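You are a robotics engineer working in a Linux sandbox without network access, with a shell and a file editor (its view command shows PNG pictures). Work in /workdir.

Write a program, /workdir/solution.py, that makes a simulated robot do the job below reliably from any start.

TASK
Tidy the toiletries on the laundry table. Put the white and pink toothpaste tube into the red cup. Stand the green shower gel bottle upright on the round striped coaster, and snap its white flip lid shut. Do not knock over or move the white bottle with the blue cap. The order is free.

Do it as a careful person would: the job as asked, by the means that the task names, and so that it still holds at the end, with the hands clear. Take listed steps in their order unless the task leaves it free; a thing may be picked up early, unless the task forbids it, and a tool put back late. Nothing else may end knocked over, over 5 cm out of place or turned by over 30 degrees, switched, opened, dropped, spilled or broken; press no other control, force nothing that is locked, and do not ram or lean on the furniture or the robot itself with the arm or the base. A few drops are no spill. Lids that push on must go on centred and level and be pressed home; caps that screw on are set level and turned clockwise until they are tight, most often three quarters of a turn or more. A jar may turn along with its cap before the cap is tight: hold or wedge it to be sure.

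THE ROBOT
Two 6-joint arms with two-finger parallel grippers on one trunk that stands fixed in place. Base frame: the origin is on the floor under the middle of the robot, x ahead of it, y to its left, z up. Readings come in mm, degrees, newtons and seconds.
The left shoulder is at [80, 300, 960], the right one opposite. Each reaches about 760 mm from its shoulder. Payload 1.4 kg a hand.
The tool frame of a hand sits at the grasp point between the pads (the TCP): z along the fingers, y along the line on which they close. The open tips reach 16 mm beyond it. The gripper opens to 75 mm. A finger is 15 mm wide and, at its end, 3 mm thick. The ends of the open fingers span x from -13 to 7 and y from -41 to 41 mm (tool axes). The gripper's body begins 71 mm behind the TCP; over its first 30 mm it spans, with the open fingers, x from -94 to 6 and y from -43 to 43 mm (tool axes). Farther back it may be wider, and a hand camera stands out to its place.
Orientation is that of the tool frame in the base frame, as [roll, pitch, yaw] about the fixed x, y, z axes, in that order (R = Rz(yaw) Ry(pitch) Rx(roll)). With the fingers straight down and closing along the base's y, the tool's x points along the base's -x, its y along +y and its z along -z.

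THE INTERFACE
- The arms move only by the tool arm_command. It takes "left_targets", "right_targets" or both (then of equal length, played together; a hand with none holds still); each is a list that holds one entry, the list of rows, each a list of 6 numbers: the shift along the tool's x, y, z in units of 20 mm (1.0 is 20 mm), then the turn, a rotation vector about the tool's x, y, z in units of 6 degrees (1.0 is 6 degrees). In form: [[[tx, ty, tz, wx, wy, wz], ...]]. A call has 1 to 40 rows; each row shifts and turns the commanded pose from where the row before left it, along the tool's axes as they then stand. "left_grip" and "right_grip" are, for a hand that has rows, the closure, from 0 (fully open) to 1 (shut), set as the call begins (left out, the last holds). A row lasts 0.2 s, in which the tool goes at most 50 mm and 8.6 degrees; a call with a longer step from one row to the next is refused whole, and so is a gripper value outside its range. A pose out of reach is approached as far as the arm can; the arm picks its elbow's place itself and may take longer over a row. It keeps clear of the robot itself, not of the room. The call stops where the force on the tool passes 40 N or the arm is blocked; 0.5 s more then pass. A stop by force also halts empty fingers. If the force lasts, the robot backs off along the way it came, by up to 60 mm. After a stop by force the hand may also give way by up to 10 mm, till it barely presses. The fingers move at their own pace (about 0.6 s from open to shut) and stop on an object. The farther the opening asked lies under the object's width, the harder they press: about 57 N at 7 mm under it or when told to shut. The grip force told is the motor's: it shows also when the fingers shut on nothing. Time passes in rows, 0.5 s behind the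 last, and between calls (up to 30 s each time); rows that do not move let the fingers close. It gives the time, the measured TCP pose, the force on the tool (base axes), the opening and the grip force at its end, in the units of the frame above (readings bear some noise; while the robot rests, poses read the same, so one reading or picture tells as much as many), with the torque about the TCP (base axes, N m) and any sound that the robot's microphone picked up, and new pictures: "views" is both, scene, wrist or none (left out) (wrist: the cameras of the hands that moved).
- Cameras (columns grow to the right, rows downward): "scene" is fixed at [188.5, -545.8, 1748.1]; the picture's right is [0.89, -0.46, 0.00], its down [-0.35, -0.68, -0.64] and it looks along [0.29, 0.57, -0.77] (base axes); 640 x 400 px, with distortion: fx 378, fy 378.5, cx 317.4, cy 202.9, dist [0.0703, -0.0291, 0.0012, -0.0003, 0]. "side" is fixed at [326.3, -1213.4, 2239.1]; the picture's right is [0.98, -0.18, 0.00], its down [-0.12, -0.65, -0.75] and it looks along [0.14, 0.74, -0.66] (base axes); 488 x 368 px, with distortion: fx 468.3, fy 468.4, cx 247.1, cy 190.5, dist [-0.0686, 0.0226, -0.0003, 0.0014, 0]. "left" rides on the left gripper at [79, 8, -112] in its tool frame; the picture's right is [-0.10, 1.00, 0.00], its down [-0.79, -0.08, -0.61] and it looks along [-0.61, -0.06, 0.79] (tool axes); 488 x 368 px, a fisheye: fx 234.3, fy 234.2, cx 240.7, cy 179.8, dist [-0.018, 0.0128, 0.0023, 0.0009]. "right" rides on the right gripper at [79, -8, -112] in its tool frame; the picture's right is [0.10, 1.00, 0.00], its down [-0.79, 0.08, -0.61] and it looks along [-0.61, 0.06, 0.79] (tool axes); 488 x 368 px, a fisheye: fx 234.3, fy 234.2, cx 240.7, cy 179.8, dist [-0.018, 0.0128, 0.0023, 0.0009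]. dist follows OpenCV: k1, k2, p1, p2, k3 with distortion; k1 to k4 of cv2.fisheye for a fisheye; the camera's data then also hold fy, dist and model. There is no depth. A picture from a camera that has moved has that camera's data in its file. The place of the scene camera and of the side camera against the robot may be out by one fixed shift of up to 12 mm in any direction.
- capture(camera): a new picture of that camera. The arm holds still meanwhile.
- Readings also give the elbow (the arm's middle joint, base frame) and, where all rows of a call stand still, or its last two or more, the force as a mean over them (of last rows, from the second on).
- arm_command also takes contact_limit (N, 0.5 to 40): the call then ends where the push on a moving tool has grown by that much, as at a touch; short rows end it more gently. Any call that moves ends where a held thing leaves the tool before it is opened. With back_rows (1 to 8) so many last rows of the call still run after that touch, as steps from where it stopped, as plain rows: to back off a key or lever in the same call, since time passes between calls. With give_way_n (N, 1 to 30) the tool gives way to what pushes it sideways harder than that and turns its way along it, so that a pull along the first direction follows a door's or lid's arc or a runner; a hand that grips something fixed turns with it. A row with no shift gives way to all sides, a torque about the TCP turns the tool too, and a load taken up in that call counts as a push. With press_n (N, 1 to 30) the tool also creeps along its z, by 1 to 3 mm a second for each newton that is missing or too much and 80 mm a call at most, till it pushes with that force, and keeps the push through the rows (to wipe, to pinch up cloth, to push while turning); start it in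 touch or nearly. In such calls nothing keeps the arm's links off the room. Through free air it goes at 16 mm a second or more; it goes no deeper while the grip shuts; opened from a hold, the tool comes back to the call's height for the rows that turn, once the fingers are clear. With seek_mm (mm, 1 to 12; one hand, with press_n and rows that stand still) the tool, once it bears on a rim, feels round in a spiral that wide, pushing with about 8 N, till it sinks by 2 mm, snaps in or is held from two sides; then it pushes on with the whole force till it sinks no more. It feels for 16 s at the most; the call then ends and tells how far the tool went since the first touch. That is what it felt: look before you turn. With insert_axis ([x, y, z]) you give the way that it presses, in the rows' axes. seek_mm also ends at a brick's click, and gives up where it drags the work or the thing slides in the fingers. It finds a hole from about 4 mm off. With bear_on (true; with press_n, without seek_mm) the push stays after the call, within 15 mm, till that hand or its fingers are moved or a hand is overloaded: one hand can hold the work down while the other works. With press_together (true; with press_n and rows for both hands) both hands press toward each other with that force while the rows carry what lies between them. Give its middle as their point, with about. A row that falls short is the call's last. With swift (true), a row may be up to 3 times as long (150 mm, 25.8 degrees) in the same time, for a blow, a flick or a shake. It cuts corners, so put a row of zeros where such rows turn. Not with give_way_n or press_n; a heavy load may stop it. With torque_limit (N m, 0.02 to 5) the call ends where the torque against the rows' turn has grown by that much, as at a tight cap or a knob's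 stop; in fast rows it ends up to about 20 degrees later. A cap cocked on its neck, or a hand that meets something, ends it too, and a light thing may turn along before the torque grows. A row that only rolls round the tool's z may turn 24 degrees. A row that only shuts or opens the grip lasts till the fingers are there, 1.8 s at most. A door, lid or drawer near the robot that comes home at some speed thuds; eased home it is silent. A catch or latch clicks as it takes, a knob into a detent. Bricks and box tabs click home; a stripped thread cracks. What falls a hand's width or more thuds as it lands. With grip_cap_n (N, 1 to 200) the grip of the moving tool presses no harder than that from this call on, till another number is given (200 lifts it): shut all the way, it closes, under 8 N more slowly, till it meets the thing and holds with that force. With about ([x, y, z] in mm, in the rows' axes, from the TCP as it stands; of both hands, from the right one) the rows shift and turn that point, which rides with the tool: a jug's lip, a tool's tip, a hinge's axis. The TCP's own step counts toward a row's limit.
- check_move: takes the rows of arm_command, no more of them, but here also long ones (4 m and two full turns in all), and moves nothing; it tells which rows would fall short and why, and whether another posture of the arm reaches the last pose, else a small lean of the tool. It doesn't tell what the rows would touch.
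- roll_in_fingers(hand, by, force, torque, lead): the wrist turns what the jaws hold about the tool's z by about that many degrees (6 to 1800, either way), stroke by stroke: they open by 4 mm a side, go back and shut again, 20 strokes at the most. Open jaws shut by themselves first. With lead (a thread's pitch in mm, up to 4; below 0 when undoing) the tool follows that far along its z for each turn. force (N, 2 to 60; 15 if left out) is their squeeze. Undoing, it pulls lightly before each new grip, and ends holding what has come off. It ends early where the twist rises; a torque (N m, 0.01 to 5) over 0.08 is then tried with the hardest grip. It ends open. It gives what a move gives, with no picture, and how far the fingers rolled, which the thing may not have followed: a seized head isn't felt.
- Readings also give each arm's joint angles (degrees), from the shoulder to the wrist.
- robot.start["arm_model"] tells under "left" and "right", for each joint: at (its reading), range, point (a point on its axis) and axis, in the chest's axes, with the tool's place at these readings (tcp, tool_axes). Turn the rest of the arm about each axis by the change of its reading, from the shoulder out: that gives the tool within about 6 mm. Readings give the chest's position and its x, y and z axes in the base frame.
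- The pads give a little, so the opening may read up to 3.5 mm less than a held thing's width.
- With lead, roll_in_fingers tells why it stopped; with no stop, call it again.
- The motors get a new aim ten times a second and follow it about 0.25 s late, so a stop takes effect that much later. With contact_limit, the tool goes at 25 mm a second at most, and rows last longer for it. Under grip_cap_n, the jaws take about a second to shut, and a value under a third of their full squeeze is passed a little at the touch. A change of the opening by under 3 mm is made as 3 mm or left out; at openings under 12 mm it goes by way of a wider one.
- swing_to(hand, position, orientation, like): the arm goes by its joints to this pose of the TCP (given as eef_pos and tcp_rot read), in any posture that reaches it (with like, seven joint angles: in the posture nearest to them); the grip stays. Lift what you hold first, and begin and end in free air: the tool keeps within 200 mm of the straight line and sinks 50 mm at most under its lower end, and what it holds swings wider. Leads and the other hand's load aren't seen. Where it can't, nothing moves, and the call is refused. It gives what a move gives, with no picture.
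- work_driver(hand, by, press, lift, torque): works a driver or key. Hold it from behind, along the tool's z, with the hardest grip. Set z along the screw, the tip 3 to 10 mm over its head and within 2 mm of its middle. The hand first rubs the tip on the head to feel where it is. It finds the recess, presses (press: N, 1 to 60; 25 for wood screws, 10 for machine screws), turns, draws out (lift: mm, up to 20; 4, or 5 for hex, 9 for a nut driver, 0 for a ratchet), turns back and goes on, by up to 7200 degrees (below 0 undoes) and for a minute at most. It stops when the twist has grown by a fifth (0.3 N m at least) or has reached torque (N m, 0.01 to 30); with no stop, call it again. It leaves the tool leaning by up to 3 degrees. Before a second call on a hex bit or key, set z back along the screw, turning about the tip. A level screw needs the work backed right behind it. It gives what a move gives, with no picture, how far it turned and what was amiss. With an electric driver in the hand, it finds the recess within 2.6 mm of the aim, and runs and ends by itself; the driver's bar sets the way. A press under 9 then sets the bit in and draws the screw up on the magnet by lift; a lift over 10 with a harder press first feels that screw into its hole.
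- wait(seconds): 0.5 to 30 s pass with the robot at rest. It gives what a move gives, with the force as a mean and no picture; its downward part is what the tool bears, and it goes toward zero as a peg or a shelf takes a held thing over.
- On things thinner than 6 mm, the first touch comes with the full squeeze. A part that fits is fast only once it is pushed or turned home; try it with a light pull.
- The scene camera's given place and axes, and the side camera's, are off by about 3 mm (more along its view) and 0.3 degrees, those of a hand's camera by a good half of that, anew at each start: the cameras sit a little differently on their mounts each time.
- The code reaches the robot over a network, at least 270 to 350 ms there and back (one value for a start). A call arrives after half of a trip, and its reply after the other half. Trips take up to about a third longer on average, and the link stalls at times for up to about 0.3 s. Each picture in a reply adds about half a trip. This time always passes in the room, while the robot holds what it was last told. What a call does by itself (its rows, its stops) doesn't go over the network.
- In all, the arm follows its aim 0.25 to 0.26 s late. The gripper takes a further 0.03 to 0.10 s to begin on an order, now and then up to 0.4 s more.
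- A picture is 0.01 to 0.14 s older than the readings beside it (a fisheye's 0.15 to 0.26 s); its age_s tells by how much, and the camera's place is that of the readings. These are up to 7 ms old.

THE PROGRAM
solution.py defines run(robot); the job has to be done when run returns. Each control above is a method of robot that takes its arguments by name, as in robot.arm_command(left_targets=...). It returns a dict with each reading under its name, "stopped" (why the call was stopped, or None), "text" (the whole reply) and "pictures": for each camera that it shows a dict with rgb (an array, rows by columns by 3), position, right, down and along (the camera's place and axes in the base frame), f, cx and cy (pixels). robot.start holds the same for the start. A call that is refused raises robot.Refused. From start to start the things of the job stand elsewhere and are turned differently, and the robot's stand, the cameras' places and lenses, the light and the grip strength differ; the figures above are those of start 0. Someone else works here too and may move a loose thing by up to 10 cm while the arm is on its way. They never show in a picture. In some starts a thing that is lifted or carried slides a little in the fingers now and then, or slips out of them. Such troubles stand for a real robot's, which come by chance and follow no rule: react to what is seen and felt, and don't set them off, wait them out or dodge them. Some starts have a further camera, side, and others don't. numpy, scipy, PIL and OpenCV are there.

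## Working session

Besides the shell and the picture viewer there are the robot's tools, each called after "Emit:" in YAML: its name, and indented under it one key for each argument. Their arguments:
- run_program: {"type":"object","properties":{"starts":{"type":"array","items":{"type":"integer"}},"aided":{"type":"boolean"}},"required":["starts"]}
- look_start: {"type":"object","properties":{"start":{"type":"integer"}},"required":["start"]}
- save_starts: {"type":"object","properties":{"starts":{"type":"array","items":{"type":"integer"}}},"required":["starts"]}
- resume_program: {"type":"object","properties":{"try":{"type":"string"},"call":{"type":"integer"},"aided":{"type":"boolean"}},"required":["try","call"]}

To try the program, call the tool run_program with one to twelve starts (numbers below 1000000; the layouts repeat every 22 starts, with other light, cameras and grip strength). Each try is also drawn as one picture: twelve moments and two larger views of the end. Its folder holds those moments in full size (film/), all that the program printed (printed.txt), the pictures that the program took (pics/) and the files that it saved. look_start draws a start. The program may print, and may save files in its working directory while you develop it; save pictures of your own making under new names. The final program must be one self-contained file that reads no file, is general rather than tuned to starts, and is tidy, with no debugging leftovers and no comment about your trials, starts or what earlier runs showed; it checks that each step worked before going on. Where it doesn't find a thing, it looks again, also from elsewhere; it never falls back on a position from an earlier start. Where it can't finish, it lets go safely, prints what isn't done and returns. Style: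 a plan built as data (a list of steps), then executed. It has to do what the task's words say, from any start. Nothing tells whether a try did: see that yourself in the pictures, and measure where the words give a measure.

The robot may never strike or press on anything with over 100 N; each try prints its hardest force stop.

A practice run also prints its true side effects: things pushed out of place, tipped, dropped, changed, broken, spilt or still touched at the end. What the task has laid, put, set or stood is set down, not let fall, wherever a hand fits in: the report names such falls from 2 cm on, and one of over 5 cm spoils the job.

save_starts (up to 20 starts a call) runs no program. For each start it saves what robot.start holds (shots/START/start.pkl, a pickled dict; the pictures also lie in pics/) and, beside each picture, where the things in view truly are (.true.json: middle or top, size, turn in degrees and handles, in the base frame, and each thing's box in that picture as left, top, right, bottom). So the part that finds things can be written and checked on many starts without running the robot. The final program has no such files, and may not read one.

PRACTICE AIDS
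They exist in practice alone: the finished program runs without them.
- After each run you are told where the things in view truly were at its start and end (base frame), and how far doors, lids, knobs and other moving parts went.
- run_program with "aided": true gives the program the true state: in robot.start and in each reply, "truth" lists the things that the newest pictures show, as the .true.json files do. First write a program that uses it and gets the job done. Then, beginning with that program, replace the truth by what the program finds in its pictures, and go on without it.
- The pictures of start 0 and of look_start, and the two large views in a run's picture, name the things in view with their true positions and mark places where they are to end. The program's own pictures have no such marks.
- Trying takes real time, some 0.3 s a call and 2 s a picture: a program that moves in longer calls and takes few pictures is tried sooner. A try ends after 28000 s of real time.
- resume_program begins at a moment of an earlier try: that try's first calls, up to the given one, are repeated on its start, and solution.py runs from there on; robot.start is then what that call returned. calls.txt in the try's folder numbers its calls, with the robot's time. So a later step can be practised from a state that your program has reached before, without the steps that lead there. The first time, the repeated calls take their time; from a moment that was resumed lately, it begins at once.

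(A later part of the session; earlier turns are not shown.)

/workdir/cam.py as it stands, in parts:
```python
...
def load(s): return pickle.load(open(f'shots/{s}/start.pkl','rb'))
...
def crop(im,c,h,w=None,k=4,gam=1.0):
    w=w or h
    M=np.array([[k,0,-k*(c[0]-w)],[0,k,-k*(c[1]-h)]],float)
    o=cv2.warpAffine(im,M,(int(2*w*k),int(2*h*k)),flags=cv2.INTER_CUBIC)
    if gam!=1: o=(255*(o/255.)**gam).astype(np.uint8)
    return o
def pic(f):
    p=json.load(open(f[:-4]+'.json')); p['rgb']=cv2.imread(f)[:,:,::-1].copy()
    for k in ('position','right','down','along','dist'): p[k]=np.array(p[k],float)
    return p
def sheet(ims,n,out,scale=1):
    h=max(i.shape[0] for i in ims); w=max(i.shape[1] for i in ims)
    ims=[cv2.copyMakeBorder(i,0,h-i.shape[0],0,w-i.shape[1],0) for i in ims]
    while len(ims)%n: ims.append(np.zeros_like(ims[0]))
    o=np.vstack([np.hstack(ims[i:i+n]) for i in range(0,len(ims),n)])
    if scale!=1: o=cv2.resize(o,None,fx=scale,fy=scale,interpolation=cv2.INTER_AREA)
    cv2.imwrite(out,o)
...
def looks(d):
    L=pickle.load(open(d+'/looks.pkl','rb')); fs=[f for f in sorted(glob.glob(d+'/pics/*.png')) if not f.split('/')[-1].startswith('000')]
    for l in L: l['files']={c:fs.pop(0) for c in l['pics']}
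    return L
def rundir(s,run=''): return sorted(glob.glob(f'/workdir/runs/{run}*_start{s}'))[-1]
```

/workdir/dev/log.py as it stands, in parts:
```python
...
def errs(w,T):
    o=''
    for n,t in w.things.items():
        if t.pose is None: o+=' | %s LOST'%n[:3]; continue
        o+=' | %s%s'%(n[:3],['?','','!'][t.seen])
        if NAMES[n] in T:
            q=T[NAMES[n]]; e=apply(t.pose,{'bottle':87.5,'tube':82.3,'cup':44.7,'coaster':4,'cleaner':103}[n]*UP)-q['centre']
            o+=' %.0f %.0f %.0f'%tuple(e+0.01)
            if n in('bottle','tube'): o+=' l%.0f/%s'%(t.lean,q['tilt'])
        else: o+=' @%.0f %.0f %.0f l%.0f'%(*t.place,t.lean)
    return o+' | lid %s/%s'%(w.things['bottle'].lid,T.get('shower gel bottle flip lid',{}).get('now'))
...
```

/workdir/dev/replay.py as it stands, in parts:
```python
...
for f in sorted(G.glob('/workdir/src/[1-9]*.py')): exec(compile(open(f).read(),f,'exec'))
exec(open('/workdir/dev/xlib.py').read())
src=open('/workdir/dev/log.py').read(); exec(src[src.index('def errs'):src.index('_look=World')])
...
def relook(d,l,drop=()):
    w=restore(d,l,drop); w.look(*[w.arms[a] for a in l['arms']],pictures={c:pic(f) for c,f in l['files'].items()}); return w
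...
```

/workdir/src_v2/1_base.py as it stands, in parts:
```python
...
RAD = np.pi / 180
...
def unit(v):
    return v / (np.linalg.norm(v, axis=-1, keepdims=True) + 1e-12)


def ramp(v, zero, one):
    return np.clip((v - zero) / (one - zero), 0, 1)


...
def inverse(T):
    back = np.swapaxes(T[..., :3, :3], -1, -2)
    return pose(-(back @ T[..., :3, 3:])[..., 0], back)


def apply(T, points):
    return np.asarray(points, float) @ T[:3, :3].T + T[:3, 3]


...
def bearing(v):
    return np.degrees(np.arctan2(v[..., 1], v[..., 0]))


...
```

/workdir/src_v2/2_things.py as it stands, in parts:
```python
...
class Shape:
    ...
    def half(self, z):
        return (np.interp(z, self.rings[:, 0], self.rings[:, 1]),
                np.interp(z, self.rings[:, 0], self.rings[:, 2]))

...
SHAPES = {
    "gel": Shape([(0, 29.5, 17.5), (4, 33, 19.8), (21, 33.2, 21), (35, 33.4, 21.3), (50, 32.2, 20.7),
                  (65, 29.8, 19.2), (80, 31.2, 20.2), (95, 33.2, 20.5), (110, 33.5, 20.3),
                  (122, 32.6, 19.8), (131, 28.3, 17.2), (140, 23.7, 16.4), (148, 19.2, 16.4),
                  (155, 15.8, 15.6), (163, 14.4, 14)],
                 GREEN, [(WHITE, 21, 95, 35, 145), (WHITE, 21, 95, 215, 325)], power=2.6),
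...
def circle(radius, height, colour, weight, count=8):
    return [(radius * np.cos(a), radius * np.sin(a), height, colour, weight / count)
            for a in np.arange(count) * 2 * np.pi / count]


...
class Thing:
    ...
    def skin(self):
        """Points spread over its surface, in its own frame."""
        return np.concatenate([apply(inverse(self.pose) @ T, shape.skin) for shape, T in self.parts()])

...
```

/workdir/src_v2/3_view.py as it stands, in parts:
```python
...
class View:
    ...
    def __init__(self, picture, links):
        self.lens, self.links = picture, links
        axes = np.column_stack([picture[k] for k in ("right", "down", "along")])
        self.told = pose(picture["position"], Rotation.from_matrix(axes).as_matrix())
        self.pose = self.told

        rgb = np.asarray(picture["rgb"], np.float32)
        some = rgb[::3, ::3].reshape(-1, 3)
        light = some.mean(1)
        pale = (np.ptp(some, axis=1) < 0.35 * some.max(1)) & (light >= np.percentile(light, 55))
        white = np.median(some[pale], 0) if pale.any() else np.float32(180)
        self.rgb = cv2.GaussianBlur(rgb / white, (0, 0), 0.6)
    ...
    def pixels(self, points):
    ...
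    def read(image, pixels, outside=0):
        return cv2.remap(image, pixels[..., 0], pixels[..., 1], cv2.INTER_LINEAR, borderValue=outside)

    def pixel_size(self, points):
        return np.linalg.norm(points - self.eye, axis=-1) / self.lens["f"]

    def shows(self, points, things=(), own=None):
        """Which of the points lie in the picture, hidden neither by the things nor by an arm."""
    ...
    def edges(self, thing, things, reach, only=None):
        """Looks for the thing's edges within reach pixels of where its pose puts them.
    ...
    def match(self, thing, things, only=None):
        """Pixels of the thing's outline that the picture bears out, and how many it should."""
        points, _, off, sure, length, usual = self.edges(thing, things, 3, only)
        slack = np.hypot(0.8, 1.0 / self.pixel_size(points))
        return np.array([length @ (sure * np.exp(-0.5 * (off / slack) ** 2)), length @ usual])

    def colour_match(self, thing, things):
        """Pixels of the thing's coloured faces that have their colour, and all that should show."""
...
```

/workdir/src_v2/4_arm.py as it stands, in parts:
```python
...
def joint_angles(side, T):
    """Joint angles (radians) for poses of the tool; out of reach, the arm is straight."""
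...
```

```bash
cd /workdir && export OPENBLAS_NUM_THREADS=1 && cat > dev/s2.py <<'E'
import sys,time; sys.path[:0]=['/workdir']
from cam import *
import glob as G
for f in sorted(G.glob('/workdir/src/[1-4]*.py')): exec(compile(open(f).read(),f,'exec'))
np.set_printoptions(precision=2,suppress=True,linewidth=200)
if __name__=='__main__':
  P=pickle.load(open(sys.argv[1]+'/plays.pkl','rb'))
  for p in P:
    ja=lambda T: joint_angles(p['side'],T)/RAD
    print(p['side'][0],p['n'],'dcmd',(ja(p['c'])-ja(p['c0']))[:4],'dq',(ja(p['r'])-ja(p['r0']))[:4],'lag',(ja(p['c'])-ja(p['r']))[:6],'dz %.1f'%(p['r'][2,3]-p['c'][2,3]),p['held'] or '',p['lift'])
E
python3 dev/s2.py runs/019_start16
```

```text
l 3 dcmd [ 11.11 -36.77 -23.64  25.13] dq [ 11.12 -36.58 -23.32  24.7 ] lag [-0.01 -0.18 -0.32  0.43 -0.02 -0.06] dz -1.5  0.0
r 4 dcmd [-10.92 -37.25 -23.75  25.22] dq [-10.   -36.7  -23.6   24.77] lag [-0.91 -0.55 -0.15  0.46  0.9  -0.63] dz -2.1  0.0
l 9 dcmd [-33.72  20.84  -3.5  -35.7 ] dq [-33.42  20.36  -3.34 -34.53] lag [-0.44  0.39 -0.43 -0.89  0.65 -0.5 ] dz -3.1  0.0
l 13 dcmd [ -7.    17.46 -13.19 -12.15] dq [ -7.22  17.54 -12.92 -12.86] lag [-0.2   0.5  -0.86 -0.12  0.13 -0.19] dz -2.8  0.0
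l 17 dcmd [ 0.38 -0.15 -0.42  0.4 ] dq [ 0.15  0.1  -0.65  0.02] lag [ 0.11  0.38 -0.8   0.37 -0.22 -0.21] dz -1.7  0.0
l 18 dcmd [ 0.26 -0.23  0.1   0.38] dq [ 0.16 -0.02 -0.01  0.01] lag [ 0.2   0.17 -0.69  0.74 -0.34 -0.13] dz -1.3  0.0
l 19 dcmd [ 0.13 -0.21  0.11  0.38] dq [ 0.14  0.02 -0.07  0.64] lag [ 0.19 -0.06 -0.51  0.48 -0.35 -0.06] dz -2.7  0.0
l 20 dcmd [-9.12 -6.31 14.14 -7.61] dq [-8.82 -5.91 13.22 -6.78] lag [-0.1  -0.46  0.42 -0.34  0.1  -0.62] dz -1.6  0.0
l 21 dcmd [ 0.43  1.81 -7.71  6.5 ] dq [ 0.25  0.64 -6.4   5.5 ] lag [ 0.08  0.71 -0.89  0.65 -0.12 -0.24] dz 1.0  0.0
l 25 dcmd [ 14.3   -3.46  13.89 -19.58] dq [ 14.08  -3.06  12.83 -18.82] lag [ 0.27  0.5  -0.04 -0.03 -0.49  0.3 ] dz 3.2  0.0
l 29 dcmd [  9.61  19.89 -17.37   7.66] dq [  9.67  20.03 -17.21   7.92] lag [ 0.11  0.51 -0.38 -0.34 -0.5  -0.31] dz 0.4  0.0
l 33 dcmd [-0.31  0.04  0.44 -1.74] dq [-0.27 -0.16  0.3  -2.83] lag [-0.02  0.55  0.07  0.01 -0.52 -0.  ] dz 3.8  0.0
l 34 dcmd [-0.09  0.17  0.2   0.52] dq [0.   0.06 0.52 0.52] lag [-0.12  0.66 -0.25  0.01 -0.64  0.02] dz 2.6  0.0
l 35 dcmd [-0.08 -0.4   4.15 -4.05] dq [-0.06  0.17  2.53 -0.74] lag [-0.14  0.09  1.37 -3.3  -0.25 -1.84] dz 3.7  0.0
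l 36 dcmd [-0.05 -0.02  0.86 -0.9 ] dq [ 0.01 -0.14  2.31 -4.62] lag [-0.19  0.21 -0.08  0.42 -0.16  0.29] dz 1.4  0.0
l 37 dcmd [-0.05  0.09 -0.99  1.3 ] dq [ 0.01 -0.07 -0.15  0.95] lag [-0.25  0.36 -0.91  0.77 -0.15  0.58] dz -1.8  0.0
l 38 dcmd [-0.06  0.14 -0.87  0.54] dq [-0.1   0.11 -1.75  3.29] lag [-0.21  0.39 -0.03 -1.98 -0.15 -1.63] dz -0.3  0.0
l 39 dcmd [ 0.25 -0.13  2.7  -2.72] dq [ 0.12  0.06  2.13 -3.39] lag [-0.08  0.21  0.53 -1.31  0.1  -1.08] dz 3.0  0.0
l 40 dcmd [-0.11  1.11  0.72  2.02] dq [-0.1   0.07  0.53 -1.41] lag [-0.09  1.25  0.72  2.12  1.85  0.62] dz 19.2  -3.0
l 41 dcmd [0.1  0.77 0.6  1.18] dq [ 0.13 -0.04  0.22 -0.08] lag [-0.12  2.06  1.1   3.38  3.06  0.42] dz 31.1  -5.5
l 42 dcmd [-0.13  0.77  0.38  1.18] dq [-0.08  0.09 -0.47  1.7 ] lag [-0.17  2.73  1.94  2.87  4.07 -1.14] dz 42.1  -8.0
l 43 dcmd [0.08 0.77 0.82 0.85] dq [ 0.03  0.18 -0.05 -0.1 ] lag [-0.11  3.32  2.82  3.82  5.34 -0.94] dz 54.9  -10.5
l 44 dcmd [-0.03  0.77  0.6   1.31] dq [-0.05  0.21 -0.24  0.47] lag [-0.09  3.87  3.65  4.66  6.7  -1.  ] dz 67.3  -13.0
l 45 dcmd [0.05 0.77 0.6  0.79] dq [ 0.01 -0.03  0.61 -0.45] lag [-0.06  4.67  3.64  5.9   7.7  -0.75] dz 76.6  -15.5
l 46 dcmd [ 0.02 -5.35 -4.31 -7.34] dq [ 0.01 -0.33 -1.07  0.43] lag [-0.05 -0.36  0.4  -1.87 -0.05 -1.62] dz -3.0  0.0
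l 47 dcmd [-0.03  0.18 -5.57  6.25] dq [-0.    0.01 -4.61  4.38] lag [-0.08 -0.19 -0.56 -0.    0.35 -0.48] dz -4.2  0.0
l 51 dcmd [  4.46   4.87 -15.62  46.92] dq [  4.13   5.4  -16.17  46.43] lag [ 0.13 -0.9   0.37 -0.52  0.4  -0.13] dz -4.2  0.0
l 55 dcmd [-0.24 -0.65  0.22 -0.61] dq [-0.14 -0.7   0.33 -0.48] lag [-0.03 -0.96  0.4  -0.97  0.65 -0.69] dz -4.4  0.0
l 56 dcmd [ -5.44  -1.2    7.19 -14.53] dq [ -5.12  -1.51   7.36 -14.86] lag [-0.36 -0.64  0.23 -0.65  0.86 -0.71] dz -2.7  0.0
l 57 dcmd [-0.05 -0.28 -0.06 -0.28] dq [-0.08 -0.27  0.31 -0.73] lag [-0.32 -0.65 -0.15 -0.19  0.63 -0.74] dz -4.8  0.0
l 58 dcmd [-2.98  0.61  3.05 -7.5 ] dq [-3.08  0.14  2.56 -6.86] lag [-0.22 -0.18  0.35 -0.83  0.37 -0.67] dz 0.1  0.0
l 59 dcmd [ 0.06 -0.18  0.04 -0.42] dq [-0.02 -0.05  0.94 -1.15] lag [-0.15 -0.3  -0.56 -0.1   0.3  -0.47] dz -5.2  0.0
l 60 dcmd [ 0.07 -0.13 -0.71  0.5 ] dq [ 0.09 -0.11 -0.47  0.42] lag [-0.16 -0.32 -0.8  -0.02  0.34 -0.23] dz -6.7  0.0
l 61 dcmd [ 0.   -0.04 -0.34  0.16] dq [-0.03  0.06 -0.49  0.3 ] lag [-0.13 -0.42 -0.66 -0.16  0.31 -0.14] dz -6.9  0.0
l 62 dcmd [0. 0. 0. 0.] dq [-0.03 -0.09  0.12 -0.33] lag [-0.1  -0.33 -0.78  0.17  0.2  -0.12] dz -6.6  0.0
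l 63 dcmd [ 0.1   0.5  -7.06  5.03] dq [ 0.11  0.62 -6.05  6.05] lag [-0.11 -0.46 -1.8  -0.85 -1.74 -0.12] dz -18.7 bottle 2.5
l 64 dcmd [0. 0. 0. 0.] dq [ 0.    0.01 -0.04  0.02] lag [-0.12 -0.47 -1.75 -0.87 -1.75 -0.15] dz -18.6 bottle 2.5
l 68 dcmd [  2.76 -14.6   25.05 -42.34] dq [  2.7  -13.46  24.14 -40.6 ] lag [-0.15 -1.72 -0.64 -3.02  0.08 -0.53] dz -31.1 bottle 2.5
l 69 dcmd [0. 0. 0. 0.] dq [ 0.    0.    0.02 -0.02] lag [-0.15 -1.72 -0.66 -3.    0.08 -0.53] dz -31.2 bottle 2.5
l 73 dcmd [ -1.5   11.46 -18.19  11.06] dq [ -1.47  10.09 -17.6   10.4 ] lag [-0.28 -0.17 -1.55 -2.21  0.72 -0.34] dz -21.6 bottle 2.5
l 74 dcmd [0. 0. 0. 0.] dq [ 0.    0.03 -0.06  0.03] lag [-0.29 -0.19 -1.49 -2.24  0.72 -0.34] dz -21.5 bottle 2.5
l 78 dcmd [ 0.1  -1.47  3.76 -3.88] dq [-0.    0.15  2.68 -2.78] lag [-0.21 -1.65 -0.67 -3.21  0.79 -0.28] dz -32.3 bottle 2.5
l 79 dcmd [ 0.1  -1.53  1.05 -1.39] dq [ 0.08 -1.32  0.77 -1.22] lag [-0.18 -1.86 -0.39 -3.38  0.76 -0.22] dz -32.8 bottle 2.5
l 80 dcmd [ 0.04 -0.47  0.43 -0.41] dq [ 0.02 -0.22  0.11 -0.21] lag [-0.16 -2.11 -0.07 -3.59  0.74 -0.18] dz -33.4 bottle 2.5
l 81 dcmd [ 0.22  0.33  4.11 -3.62] dq [ 0.15 -0.16  4.09 -3.44] lag [-0.09 -1.62 -0.05 -3.77  0.49  0.16] dz -29.1 bottle 2.5
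l 82 dcmd [-0.09 -0.3   0.35 -0.64] dq [-0.06 -0.05  0.59 -0.94] lag [-0.12 -1.87 -0.29 -3.46  0.51  0.23] dz -32.5 bottle 2.5
l 83 dcmd [-0.04 -0.26 -0.13  0.12] dq [-0.08 -0.13 -0.04  0.17] lag [-0.08 -2.01 -0.38 -3.52  0.49  0.34] dz -34.6 bottle 2.5
l 84 dcmd [ 0.02 -0.16 -0.1  -0.02] dq [-0.02 -0.18  0.25 -0.69] lag [-0.04 -1.99 -0.73 -2.85  0.39  0.19] dz -34.9 bottle 2.5
l 85 dcmd [0.12 2.29 2.9  1.55] dq [ 0.14  0.05  1.55 -1.2 ] lag [-0.07  0.25  0.62 -0.1  -0.11 -0.37] dz 6.9 bottle 0
l 86 dcmd [ 0.07 -0.25 -0.62  0.1 ] dq [ 0.02 -0.04  0.07 -0.12] lag [-0.02  0.04 -0.07  0.12 -0.09 -0.03] dz 0.3 bottle 0
l 87 dcmd [0. 0. 0. 0.] dq [0. 0. 0. 0.] lag [-0.02  0.04 -0.07  0.12 -0.09 -0.03] dz 0.3 bottle 0
l 88 dcmd [ -3.14 -12.74   8.66   4.69] dq [ -2.82 -11.71   8.25   4.64] lag [-0.35 -0.99  0.34  0.17  0.37 -0.39] dz -5.2  0.0
l 92 dcmd [ 32.45 -35.74  -0.69  65.85] dq [ 32.09 -36.93   0.23  65.54] lag [ 0.03  0.43 -0.92  0.64 -0.39  0.18] dz -2.6  0.0
r 93 dcmd [  9.51  30.06   1.02 -50.89] dq [  8.52  29.54   0.7  -50.31] lag [ 0.07 -0.1   0.53 -0.32  0.02  0.44] dz 2.2  0.0
r 97 dcmd [ -0.16  12.16  15.78 -45.68] dq [ -0.02  11.58  16.31 -45.88] lag [-0.03  0.58  0.13 -0.34  0.19  0.07] dz 4.8  0.0
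r 101 dcmd [-0.01  0.46 -0.23 -0.11] dq [-0.03  0.94 -0.2  -0.19] lag [-0.02  0.52 -0.1  -0.37  0.11 -0.07] dz 2.5  0.0
r 102 dcmd [ 0.01 -0.29 -0.08  0.04] dq [ 0.05 -0.04 -0.06 -0.  ] lag [-0.06  0.26 -0.11 -0.32  0.06 -0.23] dz 0.3  0.0
r 103 dcmd [-0.03 -0.27 -0.03  0.05] dq [-0.05 -0.01 -0.02  0.04] lag [-0.04  0.01 -0.12 -0.31 -0.05 -0.36] dz -2.0  0.0
r 104 dcmd [ 2.29  8.14 -8.41  0.28] dq [ 1.84  7.6  -7.77 -0.09] lag [ 0.4   0.55 -0.75  0.06 -0.48  0.27] dz -0.4  0.0
r 105 dcmd [ 1.05  5.15 -5.82  0.79] dq [ 1.03  4.92 -5.69  0.05] lag [ 0.42  0.77 -0.89  0.79 -0.52  0.3 ] dz 3.7  0.0
r 106 dcmd [ 0.1   0.38 -0.47  0.39] dq [ 0.25  0.53 -0.83  0.87] lag [ 0.26  0.62 -0.54  0.32 -0.13  0.33] dz 3.1  0.0
r 107 dcmd [0. 0. 0. 0.] dq [ 0.11  0.03 -0.05 -0.  ] lag [ 0.15  0.6  -0.49  0.32  0.06  0.19] dz 3.2  0.0
r 108 dcmd [-0.15 -2.86 -3.77  3.96] dq [-0.2  -0.8  -3.17  5.62] lag [ 0.2  -1.47 -1.09 -1.34 -0.05  0.04] dz -28.2 tube 1.0
r 109 dcmd [0. 0. 0. 0.] dq [ 0.04  0.   -0.   -0.  ] lag [ 0.16 -1.47 -1.09 -1.34 -0.01  0.02] dz -28.2 tube 1.0
r 113 dcmd [  6.16   3.37 -10.46  -1.53] dq [  6.     2.39 -11.24  -0.45] lag [ 0.33 -0.11 -0.59 -2.39  0.03  0.26] dz -15.0 tube 1.0
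r 114 dcmd [0. 0. 0. 0.] dq [ 0.13 -0.08  0.14 -0.06] lag [ 0.2  -0.03 -0.74 -2.33  0.17  0.27] dz -15.1 tube 1.0
r 118 dcmd [  9.75  18.85 -36.28  16.86] dq [  9.49  19.25 -36.84  16.49] lag [ 0.44 -0.09 -0.38 -2.   -0.65  0.47] dz -12.3 tube 1.0
r 119 dcmd [0. 0. 0. 0.] dq [ 0.01  0.02 -0.06  0.04] lag [ 0.43 -0.11 -0.33 -2.04 -0.64  0.47] dz -12.2 tube 1.0
r 123 dcmd [-0.27  1.22 -2.77  1.52] dq [-0.07  1.5  -2.48  0.94] lag [ 0.17  0.01 -1.1  -1.33  0.11  0.14] dz -14.4 tube 1.0
r 124 dcmd [-0.21  0.02 -0.79  0.77] dq [-0.01 -0.01 -0.03  0.14] lag [-0.03  0.04 -1.85 -0.71  0.78 -0.19] dz -17.8 tube 1.0
r 125 dcmd [-0.2   0.03 -0.64  0.65] dq [-0.3  -0.01 -0.98  1.05] lag [ 0.07  0.08 -1.52 -1.11 -0.   -0.09] dz -16.1 tube 1.0
r 126 dcmd [  0.08   2.67  17.81 -19.98] dq [  0.09   2.46  16.58 -18.35] lag [ 0.07  0.29 -0.29 -2.74 -0.19 -0.04] dz -10.0 tube 1.0
r 127 dcmd [ 0.04  0.39 -0.19 -0.88] dq [ 0.06  0.3   0.12 -0.94] lag [ 0.04  0.37 -0.6  -2.68  0.08 -0.06] dz -11.4 tube 1.0
r 128 dcmd [-0.07  0.46  2.18  0.22] dq [-0.05  0.11  1.97 -1.86] lag [ 0.02  0.72 -0.39 -0.59  0.16  0.04] dz 3.0 tube 0
r 129 dcmd [-0.02 -0.72  0.39  0.59] dq [ 0.07 -0.04  0.09 -0.06] lag [-0.07  0.04 -0.09  0.06  0.17 -0.02] dz -0.1 tube 0
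r 130 dcmd [0. 0. 0. 0.] dq [ 0.01  0.01 -0.01  0.01] lag [-0.08  0.03 -0.08  0.05  0.18 -0.02] dz -0.1 tube 0
r 131 dcmd [ -1.98 -16.29  24.82  -8.78] dq [ -1.86 -15.42  24.67  -8.29] lag [-0.21 -0.85  0.07 -0.43  0.31 -0.24] dz -10.3  0.0
r 135 dcmd [-27.27 -63.71   9.   101.51] dq [-26.91 -63.89   8.6  101.  ] lag [-0.59 -0.29  0.07  0.23  0.66 -0.88] dz -0.4  0.0
```

```bash
cd /workdir && export OPENBLAS_NUM_THREADS=1 && python3 dev/replay.py 14 11 12 17 m; python3 dev/replay.py 15 17 m; python3 dev/replay.py 11 8 11 m;  python3 dev/replay.py 19 18 m; python3 dev/replay.py 14 11 v
```

```text
11 l 1.1s  | cup 1 1 -0 | cle 2 2 -0 | bot 1 1 -1 l0/0 | coa! 2 2 0 | tub 3 1 0 l1/0 | lid 0/-0.0
     cup [(93, 74, 1580, 1643), (61, 41, 431, 465), (79, 121, 5148, 5206)]
     cleaner [(56, 53, 253, 257), (29, 28, 64, 74), (39, 47, 262, 279)]
     bottle [(156, 138, 805, 840), (76, 77, 218, 251), (14, 13, 0, 0)]
     coaster [(54, 53, 40, 238), (36, 28, 6, 78), (0, 0, 0, 0)]
     tube [(125, 108, 219, 228), (50, 56, 51, 63), (268, 188, 910, 912)]
12 l 1.1s  | cup 2 1 -0 | cle 2 2 -0 | bot 1 1 -0 l0/0 | coa! 2 2 0 | tub 2 1 0 l1/0 | lid 0/-0.0
     cup [(106, 77, 1578, 1640), (61, 41, 430, 465), (66, 95, 3762, 3803)]
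     cleaner [(56, 53, 253, 257), (29, 28, 64, 74), (0, 0, 0, 0)]
     bottle [(160, 142, 806, 831), (74, 72, 222, 252), (0, 0, 0, 0)]
     coaster [(25, 36, 18, 249), (21, 24, 2, 58), (0, 0, 0, 0)]
     tube [(130, 108, 218, 228), (50, 54, 52, 65), (291, 221, 1347, 1351)]
17 lr 1.3s  | cup 1 2 -0 | cle 2 3 -0 | bot 1 2 -1 l0/0 | coa? 2 2 0 | tub 1 2 0 l0/0 | lid 0/-0.0
     cup [(70, 52, 934, 1328), (38, 31, 233, 364), (72, 50, 712, 771), (44, 26, 414, 527)]
     cleaner [(56, 53, 251, 253), (29, 28, 65, 75), (32, 34, 74, 82), (7, 24, 7, 38)]
     bottle [(160, 142, 796, 832), (79, 80, 217, 253), (135, 182, 749, 839), (102, 91, 342, 378)]
     coaster [(76, 60, 117, 262), (34, 31, 27, 82), (72, 50, 40, 150), (37, 32, 0, 20)]
     tube [(83, 53, 58, 60), (28, 28, 13, 15), (27, 31, 0, 0), (2, 30, 0, 20)]
17 l 2.6s  | cup 4 3 -0 | cle 5 5 -0 | bot! 3 4 -1 l1/0 | coa 4 4 0 | tub 4 5 0 l9/9 | lid 0/-0.0
     cup [(72, 81, 1353, 1496), (49, 42, 382, 430), (0, 0, 0, 0)]
     cleaner [(46, 45, 225, 228), (26, 26, 64, 71), (0, 0, 0, 0)]
     bottle [(13, 67, 0, 94), (23, 39, 15, 85), (0, 0, 0, 0)]
     coaster [(25, 35, 88, 97), (19, 18, 28, 47), (0, 0, 0, 0)]
     tube [(117, 88, 260, 265), (40, 46, 60, 72), (190, 186, 986, 986)]
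8 l 2.8s  | cup 1 -2 -1 | cle 1 -2 -0 | bot? 0 -2 1 l4/0 | coa 0 -1 0 | tub -0 -2 1 l0/0 | lid 0/-0.0
     cup [(69, 63, 947, 1025), (64, 42, 426, 471), (13, 27, 212, 221)]
     cleaner [(45, 42, 153, 164), (29, 28, 64, 73), (37, 40, 205, 216)]
     bottle [(44, 150, 297, 528), (43, 83, 133, 258), (161, 406, 11234, 12912)]
     coaster [(77, 60, 145, 145), (49, 42, 64, 64), (37, 31, 155, 158)]
     tube [(101, 86, 163, 185), (51, 58, 78, 95), (0, 0, 0, 0)]
11 l 1.0s  | cup 1 -2 -1 | cle 1 -2 0 | bot 1 -2 -1 l0/0 | coa! 1 -1 0 | tub 0 -2 0 l0/0 | lid 0/-0.0
     cup [(71, 62, 950, 1031), (68, 43, 428, 465), (0, 0, 0, 0)]
     cleaner [(45, 42, 152, 162), (29, 28, 65, 73), (52, 58, 408, 428)]
     bottle [(43, 126, 160, 436), (14, 53, 34, 180), (274, 289, 4452, 5270)]
     coaster [(60, 47, 22, 105), (36, 28, 1, 92), (0, 0, 0, 0)]
     tube [(96, 86, 162, 185), (51, 58, 78, 95), (0, 0, 0, 0)]
18 lr 5.6s  | cup 0 -1 -0 | cle 1 -1 -0 | bot 0 -1 -1 l0/0 | coa? 1 -0 0 | tub -0 -0 -1 l1/0 | lid 0/-0.0
     cup [(53, 54, 680, 996), (32, 35, 312, 483), (33, 25, 401, 477), (58, 43, 548, 617)]
     cleaner [(42, 40, 141, 146), (31, 29, 72, 79), (30, 33, 64, 75), (26, 29, 45, 57)]
     bottle [(147, 126, 531, 580), (82, 81, 248, 294), (156, 138, 742, 834), (92, 111, 356, 428)]
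     coaster [(66, 47, 31, 129), (41, 34, 12, 77), (67, 49, 56, 148), (37, 33, 0, 54)]
     tube [(39, 39, 12, 22), (23, 30, 4, 17), (27, 32, 2, 14), (14, 26, 0, 0)]
11 l 1.1s  | cup 1 1 -0 | cle 2 2 -0 | bot 1 1 -1 l0/0 | coa! 2 2 0 | tub 3 1 0 l1/0 | lid 0/-0.0
```

View /workdir/viz/o.png

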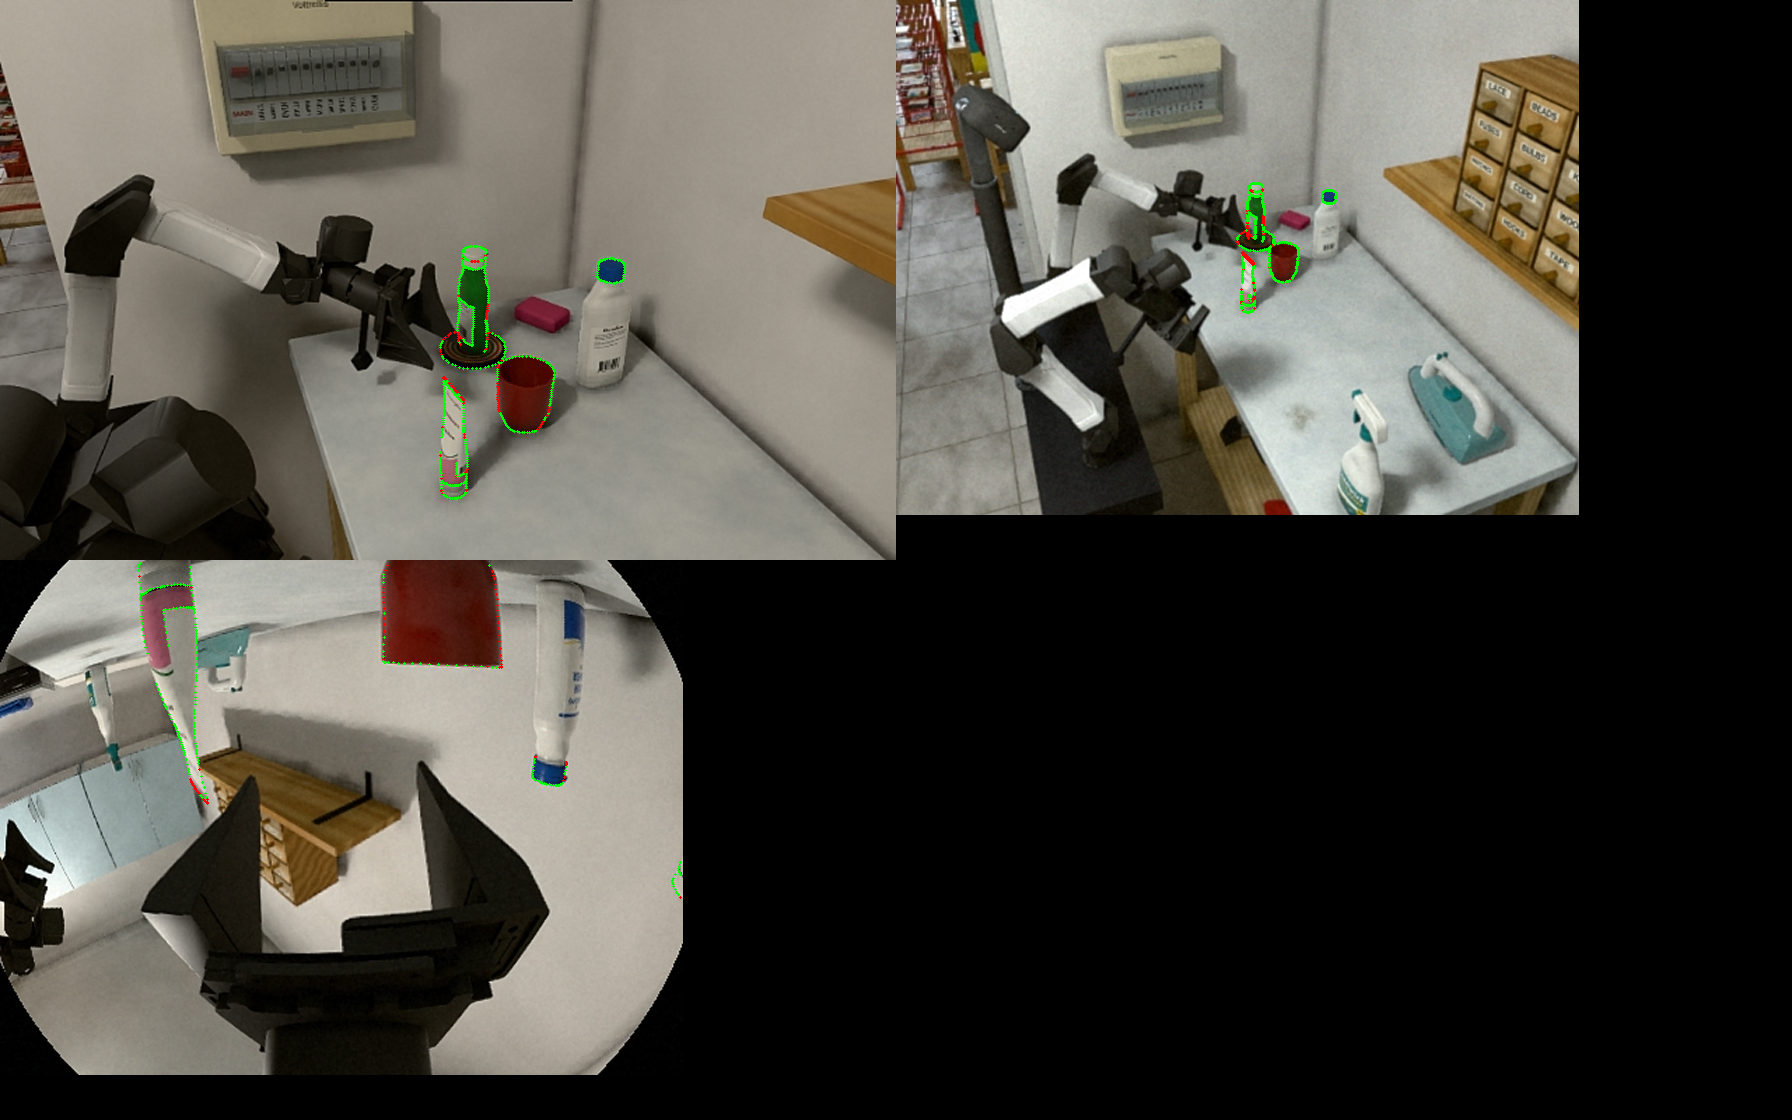

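```bash
cd /workdir && export OPENBLAS_NUM_THREADS=1 && cat > dev/t6.py <<'E'
# t6.py THING RUN:START:LOOK ... : crops round the thing, with and without overlay
import sys; sys.path[:0]=['/workdir','/workdir/dev']
from replay import *
name=sys.argv[1]; ims=[]
for a in sys.argv[2:]:
    r,s,k=a.split(':'); d=rundir(s,r); w=relook(d,looks(d)[int(k)]); t=w.things[name]
    if t.pose is None: print(a,'lost'); continue
    print(a,t.seen,[(*(int(x) for x in v.match(t,w.known)),*(int(x) for x in v.colour_match(t,w.known))) for v in w.views.values()])
    for v in list(w.views.values())[:3]:
        uv=v.pixels(apply(t.pose,t.skin())); uv=uv[uv[:,0]>-90]
        if not len(uv): ims.append(np.zeros((10,10,3),np.uint8)); continue
        c=(uv.min(0)+uv.max(0))/2; h=np.ptp(uv,axis=0).max()*0.65+5; k_=200/h
        im=crop(np.ascontiguousarray(v.lens['rgb'][:,:,::-1]),c,h,k=k_,gam=0.8)
        P,o,off,sure,ln,_=v.edges(t,w.known,3)
        if len(P):
            for (x,y),su,of,l in zip(v.pixels(P),sure,off,ln):
                if l>0.05: cv2.circle(im,(int((x-c[0]+h)*k_),int((y-c[1]+h)*k_)),1,(0,255,0) if su>.3 and abs(of)<1.5 else (0,0,255),-1)
        ims.append(im)
sheet(ims,3,'/workdir/viz/o.png')
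E
python3 dev/t6.py bottle 019:15:17 019:11:8 019:20:9
```

```text
019:15:17 -1 [(13, 67, 0, 94), (23, 39, 15, 85), (0, 0, 0, 0)]
019:11:8 0 [(44, 150, 297, 528), (43, 83, 133, 258), (161, 406, 11234, 12912)]
019:20:9 0 [(59, 175, 496, 757), (66, 97, 185, 342), (115, 348, 10807, 11866)]
```

View /workdir/viz/o.png

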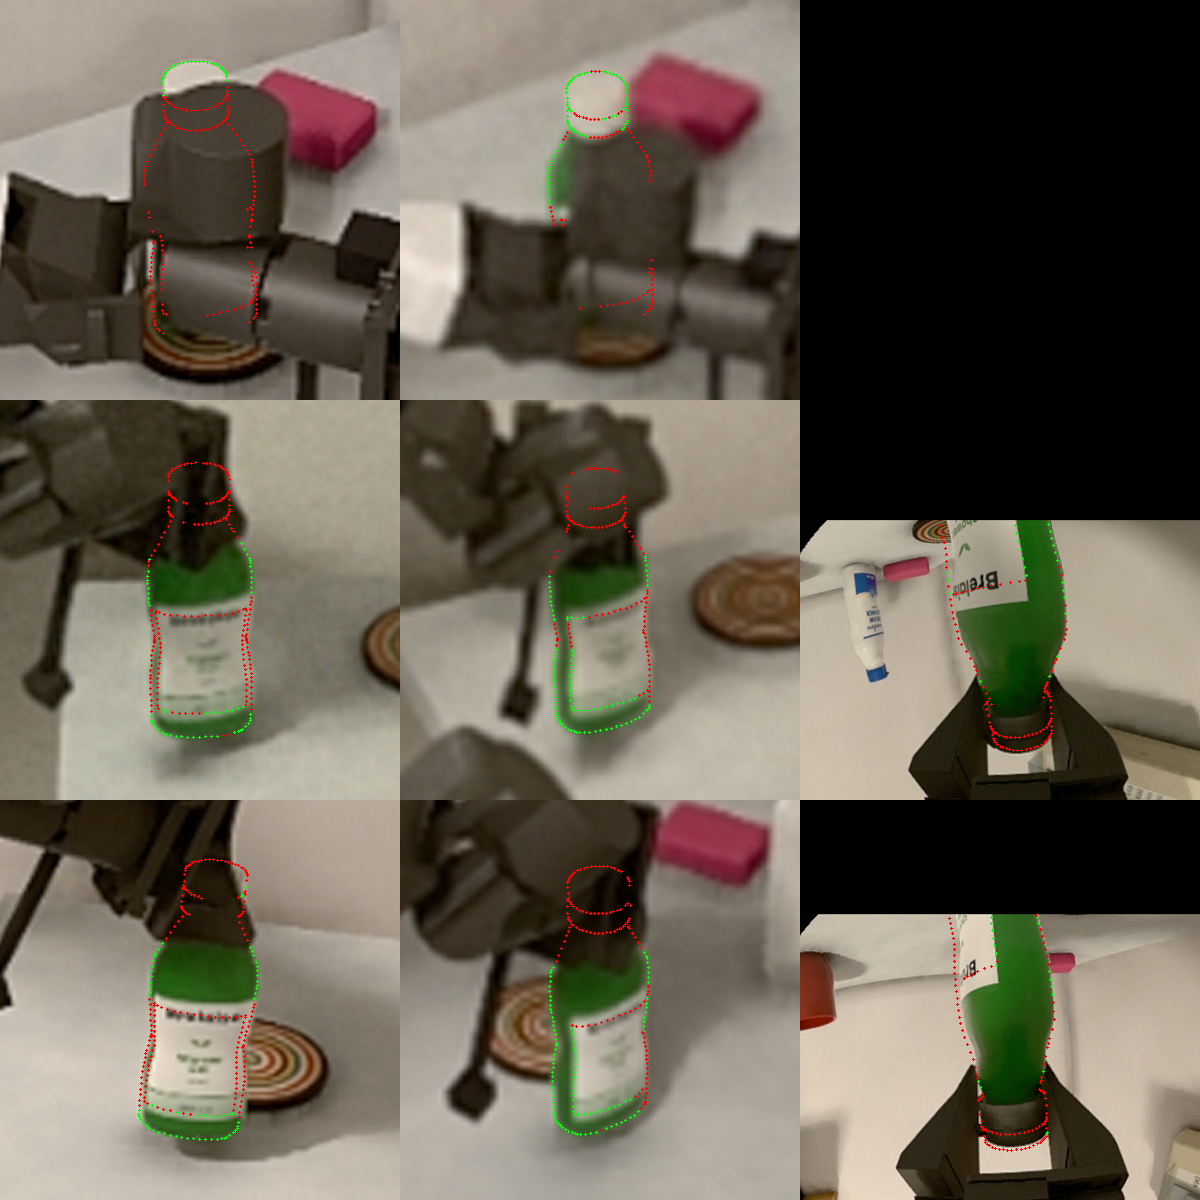

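```bash
cd /workdir && export OPENBLAS_NUM_THREADS=1 && cat > dev/t7.py <<'E'
# unwrap a thing's surface from close wrist views while it stands
import sys; sys.path[:0]=['/workdir','/workdir/dev']
from replay import *
name,part=sys.argv[1:3]; S=SHAPES[part]; ims=[]
z,a=np.meshgrid(np.arange(S.high,0,-0.5),np.arange(0,360,1.0),indexing='ij')
wide,deep=S.half(z); c,s=np.cos(a*RAD),np.sin(a*RAD); r=(abs(c)**S.power+abs(s)**S.power)**(-1/S.power)
P=np.stack([wide*r*c,deep*r*s,z],-1); N=unit(np.stack([c/wide,s/deep,0*z],-1))
cands=[]
for d in sorted(G.glob('/workdir/runs/01[89]_*')):
    L=looks(d)
    for k,l in enumerate(L[1:],1):
        b=l['before']; t=b['things'][name]
        if len(l['arms'])!=1 or t['pose'] is None or b['arms'][l['arms'][0]]['held']: continue
        eye=np.array(pic(l['files'][l['arms'][0]])['position']); e=apply(inverse(t['pose']),eye)
        if np.hypot(*e[:2])<240 and (name=='bottle' or t['pose'][2,3]<901): cands.append((bearing(e)%360,np.hypot(*e[:2]),e[2],d,k))
cands.sort(); pick=[]
for want in map(float,sys.argv[3:]):
    pick.append(min(cands,key=lambda c:abs((c[0]-want+180)%360-180)+c[1]/10+abs(c[2]-80)/10))
for b,dist,h,d,k in pick:
    l=looks(d)[k]; w=relook(d,l); t=w.things[name]; v=w.views[w.arms[l['arms'][0]]]
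    print(d[-14:],k,'%.0f %.0f %.0f'%(b,dist,h),errs(w,l['truth']))
    uv=v.pixels(apply(t.pose,P.reshape(-1,3)).reshape(P.shape)); im=cv2.remap(np.ascontiguousarray(v.lens['rgb'][:,:,::-1]),uv[...,0],uv[...,1],cv2.INTER_CUBIC)
    im=(255*(im/255.)**0.7).astype(np.uint8); im[(N*unit(apply(inverse(t.pose),v.eye)-P)).sum(-1)<0.1]//=3
    im=cv2.resize(im,None,fx=1.3,fy=1.3)
    for zz in range(10,int(S.high),10): y=int((S.high-zz)*2.6); cv2.line(im,(0,y),(470,y),(0,0,255),1) if zz%20==0 else 0; cv2.putText(im,str(zz),(0,y),0,0.35,(0,255,255))
    for aa in range(0,360,30): cv2.putText(im,str(aa),(int(aa*1.3),12),0,0.35,(0,255,255)); cv2.line(im,(int(aa*1.3),0),(int(aa*1.3),450),(255,100,0),1)
    ims.append(im)
sheet(ims,3,'/workdir/viz/o.png')
E
python3 dev/t7.py bottle gel 50 90 130 230 270 310
```

```text
uns/018_start5 6 45 114 142  | cup 1 2 -0 | cle 1 2 0 | bot 1 2 -1 l0/0 | coa 1 2 0 | tub 1 2 1 l0/0 | lid 0/-0.0
ns/019_start19 6 90 114 152  | cup 2 -1 -0 | cle 3 -0 -0 | bot 1 -1 -0 l0/0 | coa 3 -1 0 | tub 2 -1 0 l0/0 | lid 0/-0.0
ns/018_start10 6 127 110 149  | cup 3 1 -0 | cle 3 1 -0 | bot 2 0 -0 l0/0 | coa? 3 1 0 | tub 3 0 0 l0/0 | lid 0/-0.0
ns/019_start11 11 225 187 100  | cup 1 -2 -1 | cle 1 -2 0 | bot 1 -2 -1 l0/0 | coa! 1 -1 0 | tub 0 -2 0 l0/0 | lid 0/-0.0
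ns/019_start15 19 288 228 68  | cup 4 4 -0 | cle 5 5 -0 | bot 3 4 -1 l1/0 | coa? 4 4 0 | tub 4 5 -0 l1/0 | lid 0/-0.0
ns/019_start13 11 316 186 156  | cup 3 3 -0 | cle 3 2 -1 | bot 4 2 -1 l0/0 | coa 4 3 0 | tub 3 4 1 l0/0 | lid 0/-0.0
```

View /workdir/viz/o.png

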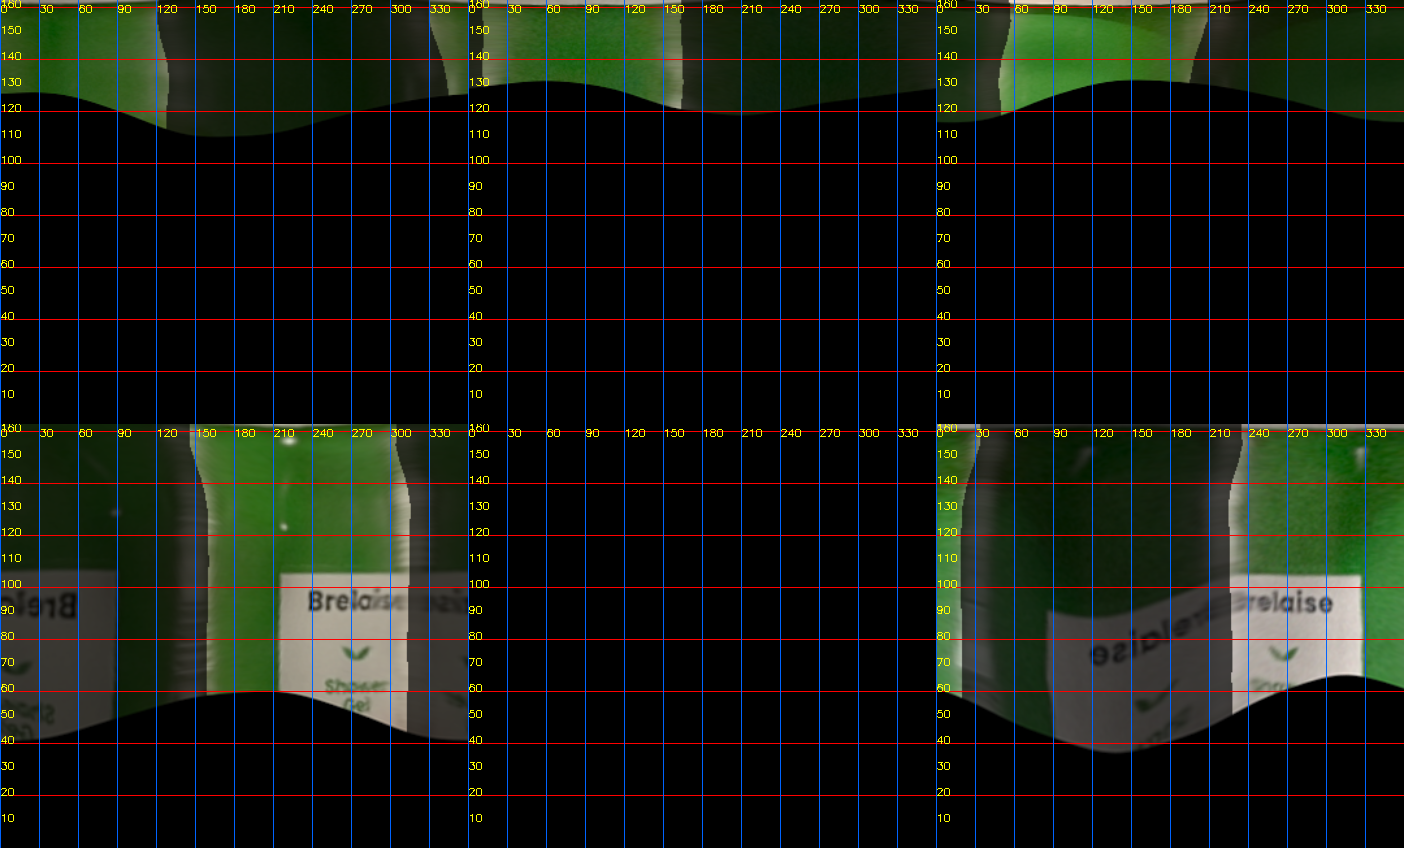

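```bash
cd /workdir && export OPENBLAS_NUM_THREADS=1 && cat > dev/t7.py <<'E'
# mean unwrapped surface of bottle and tube over many looks while they stand
import sys; sys.path[:0]=['/workdir','/workdir/dev']
from replay import *
M={}
for name,part in (('bottle','gel'),('tube','tube')):
    S=SHAPES[part]; z,a=np.meshgrid(np.arange(S.high,0,-1.0),np.arange(0,360,2.0),indexing='ij')
    wide,deep=S.half(z); c,s=np.cos(a*RAD),np.sin(a*RAD); r=(abs(c)**S.power+abs(s)**S.power)**(-1/S.power)
    M[name]=[S,np.stack([wide*r*c,deep*r*s,z],-1),unit(np.stack([c/wide,s/deep,0*z],-1)),np.zeros(z.shape+(3,)),np.zeros(z.shape)+1e-9]
for d in sorted(G.glob('/workdir/runs/01[89]_*')):
    L=looks(d)
    for k,l in enumerate(L[1:],1):
        if any(a['held'] for a in l['before']['arms'].values()) or k>len(L)-3: continue
        w=relook(d,l)
        for name,(S,P,N,acc,wt) in M.items():
            t=w.things[name]
            for v in w.views.values():
                Q=apply(t.pose,P.reshape(-1,3)); uv=v.pixels(Q.reshape(P.shape))
                f=(N*unit(apply(inverse(t.pose),v.eye)-P)).sum(-1)
                q=ramp(f,0.35,0.8)*v.shows(Q,w.known,S).reshape(f.shape)*(1-v.read(v.blind,uv,1))/v.pixel_size(t.place)**4
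                acc+=v.read(v.rgb,uv)*q[...,None]; wt+=q
ims=[]
for name,(S,P,N,acc,wt) in M.items():
    im=np.ascontiguousarray((255*np.clip(acc/wt[...,None],0,1)**0.8).astype(np.uint8)[:,:,::-1]); im=cv2.resize(im,None,fx=4,fy=4,interpolation=cv2.INTER_CUBIC)
    for zz in range(10,int(S.high),10): y=int((S.high-zz+.5)*4); cv2.line(im,(0,y),(720,y),(0,0,255),1) if zz%20==0 else 0; cv2.putText(im,str(zz),(0,y),0,0.4,(0,255,255))
    for aa in range(0,360,30): cv2.putText(im,str(aa),(int(aa*2),12),0,0.4,(0,255,255)); cv2.line(im,(aa*2+2,0),(aa*2+2,700),(255,100,0),1)
    ims.append(im)
sheet(ims,2,'/workdir/viz/o.png')
E
time python3 dev/t7.py
```

```text
real	3m6.699s
user	3m0.453s
sys	0m4.816s
```

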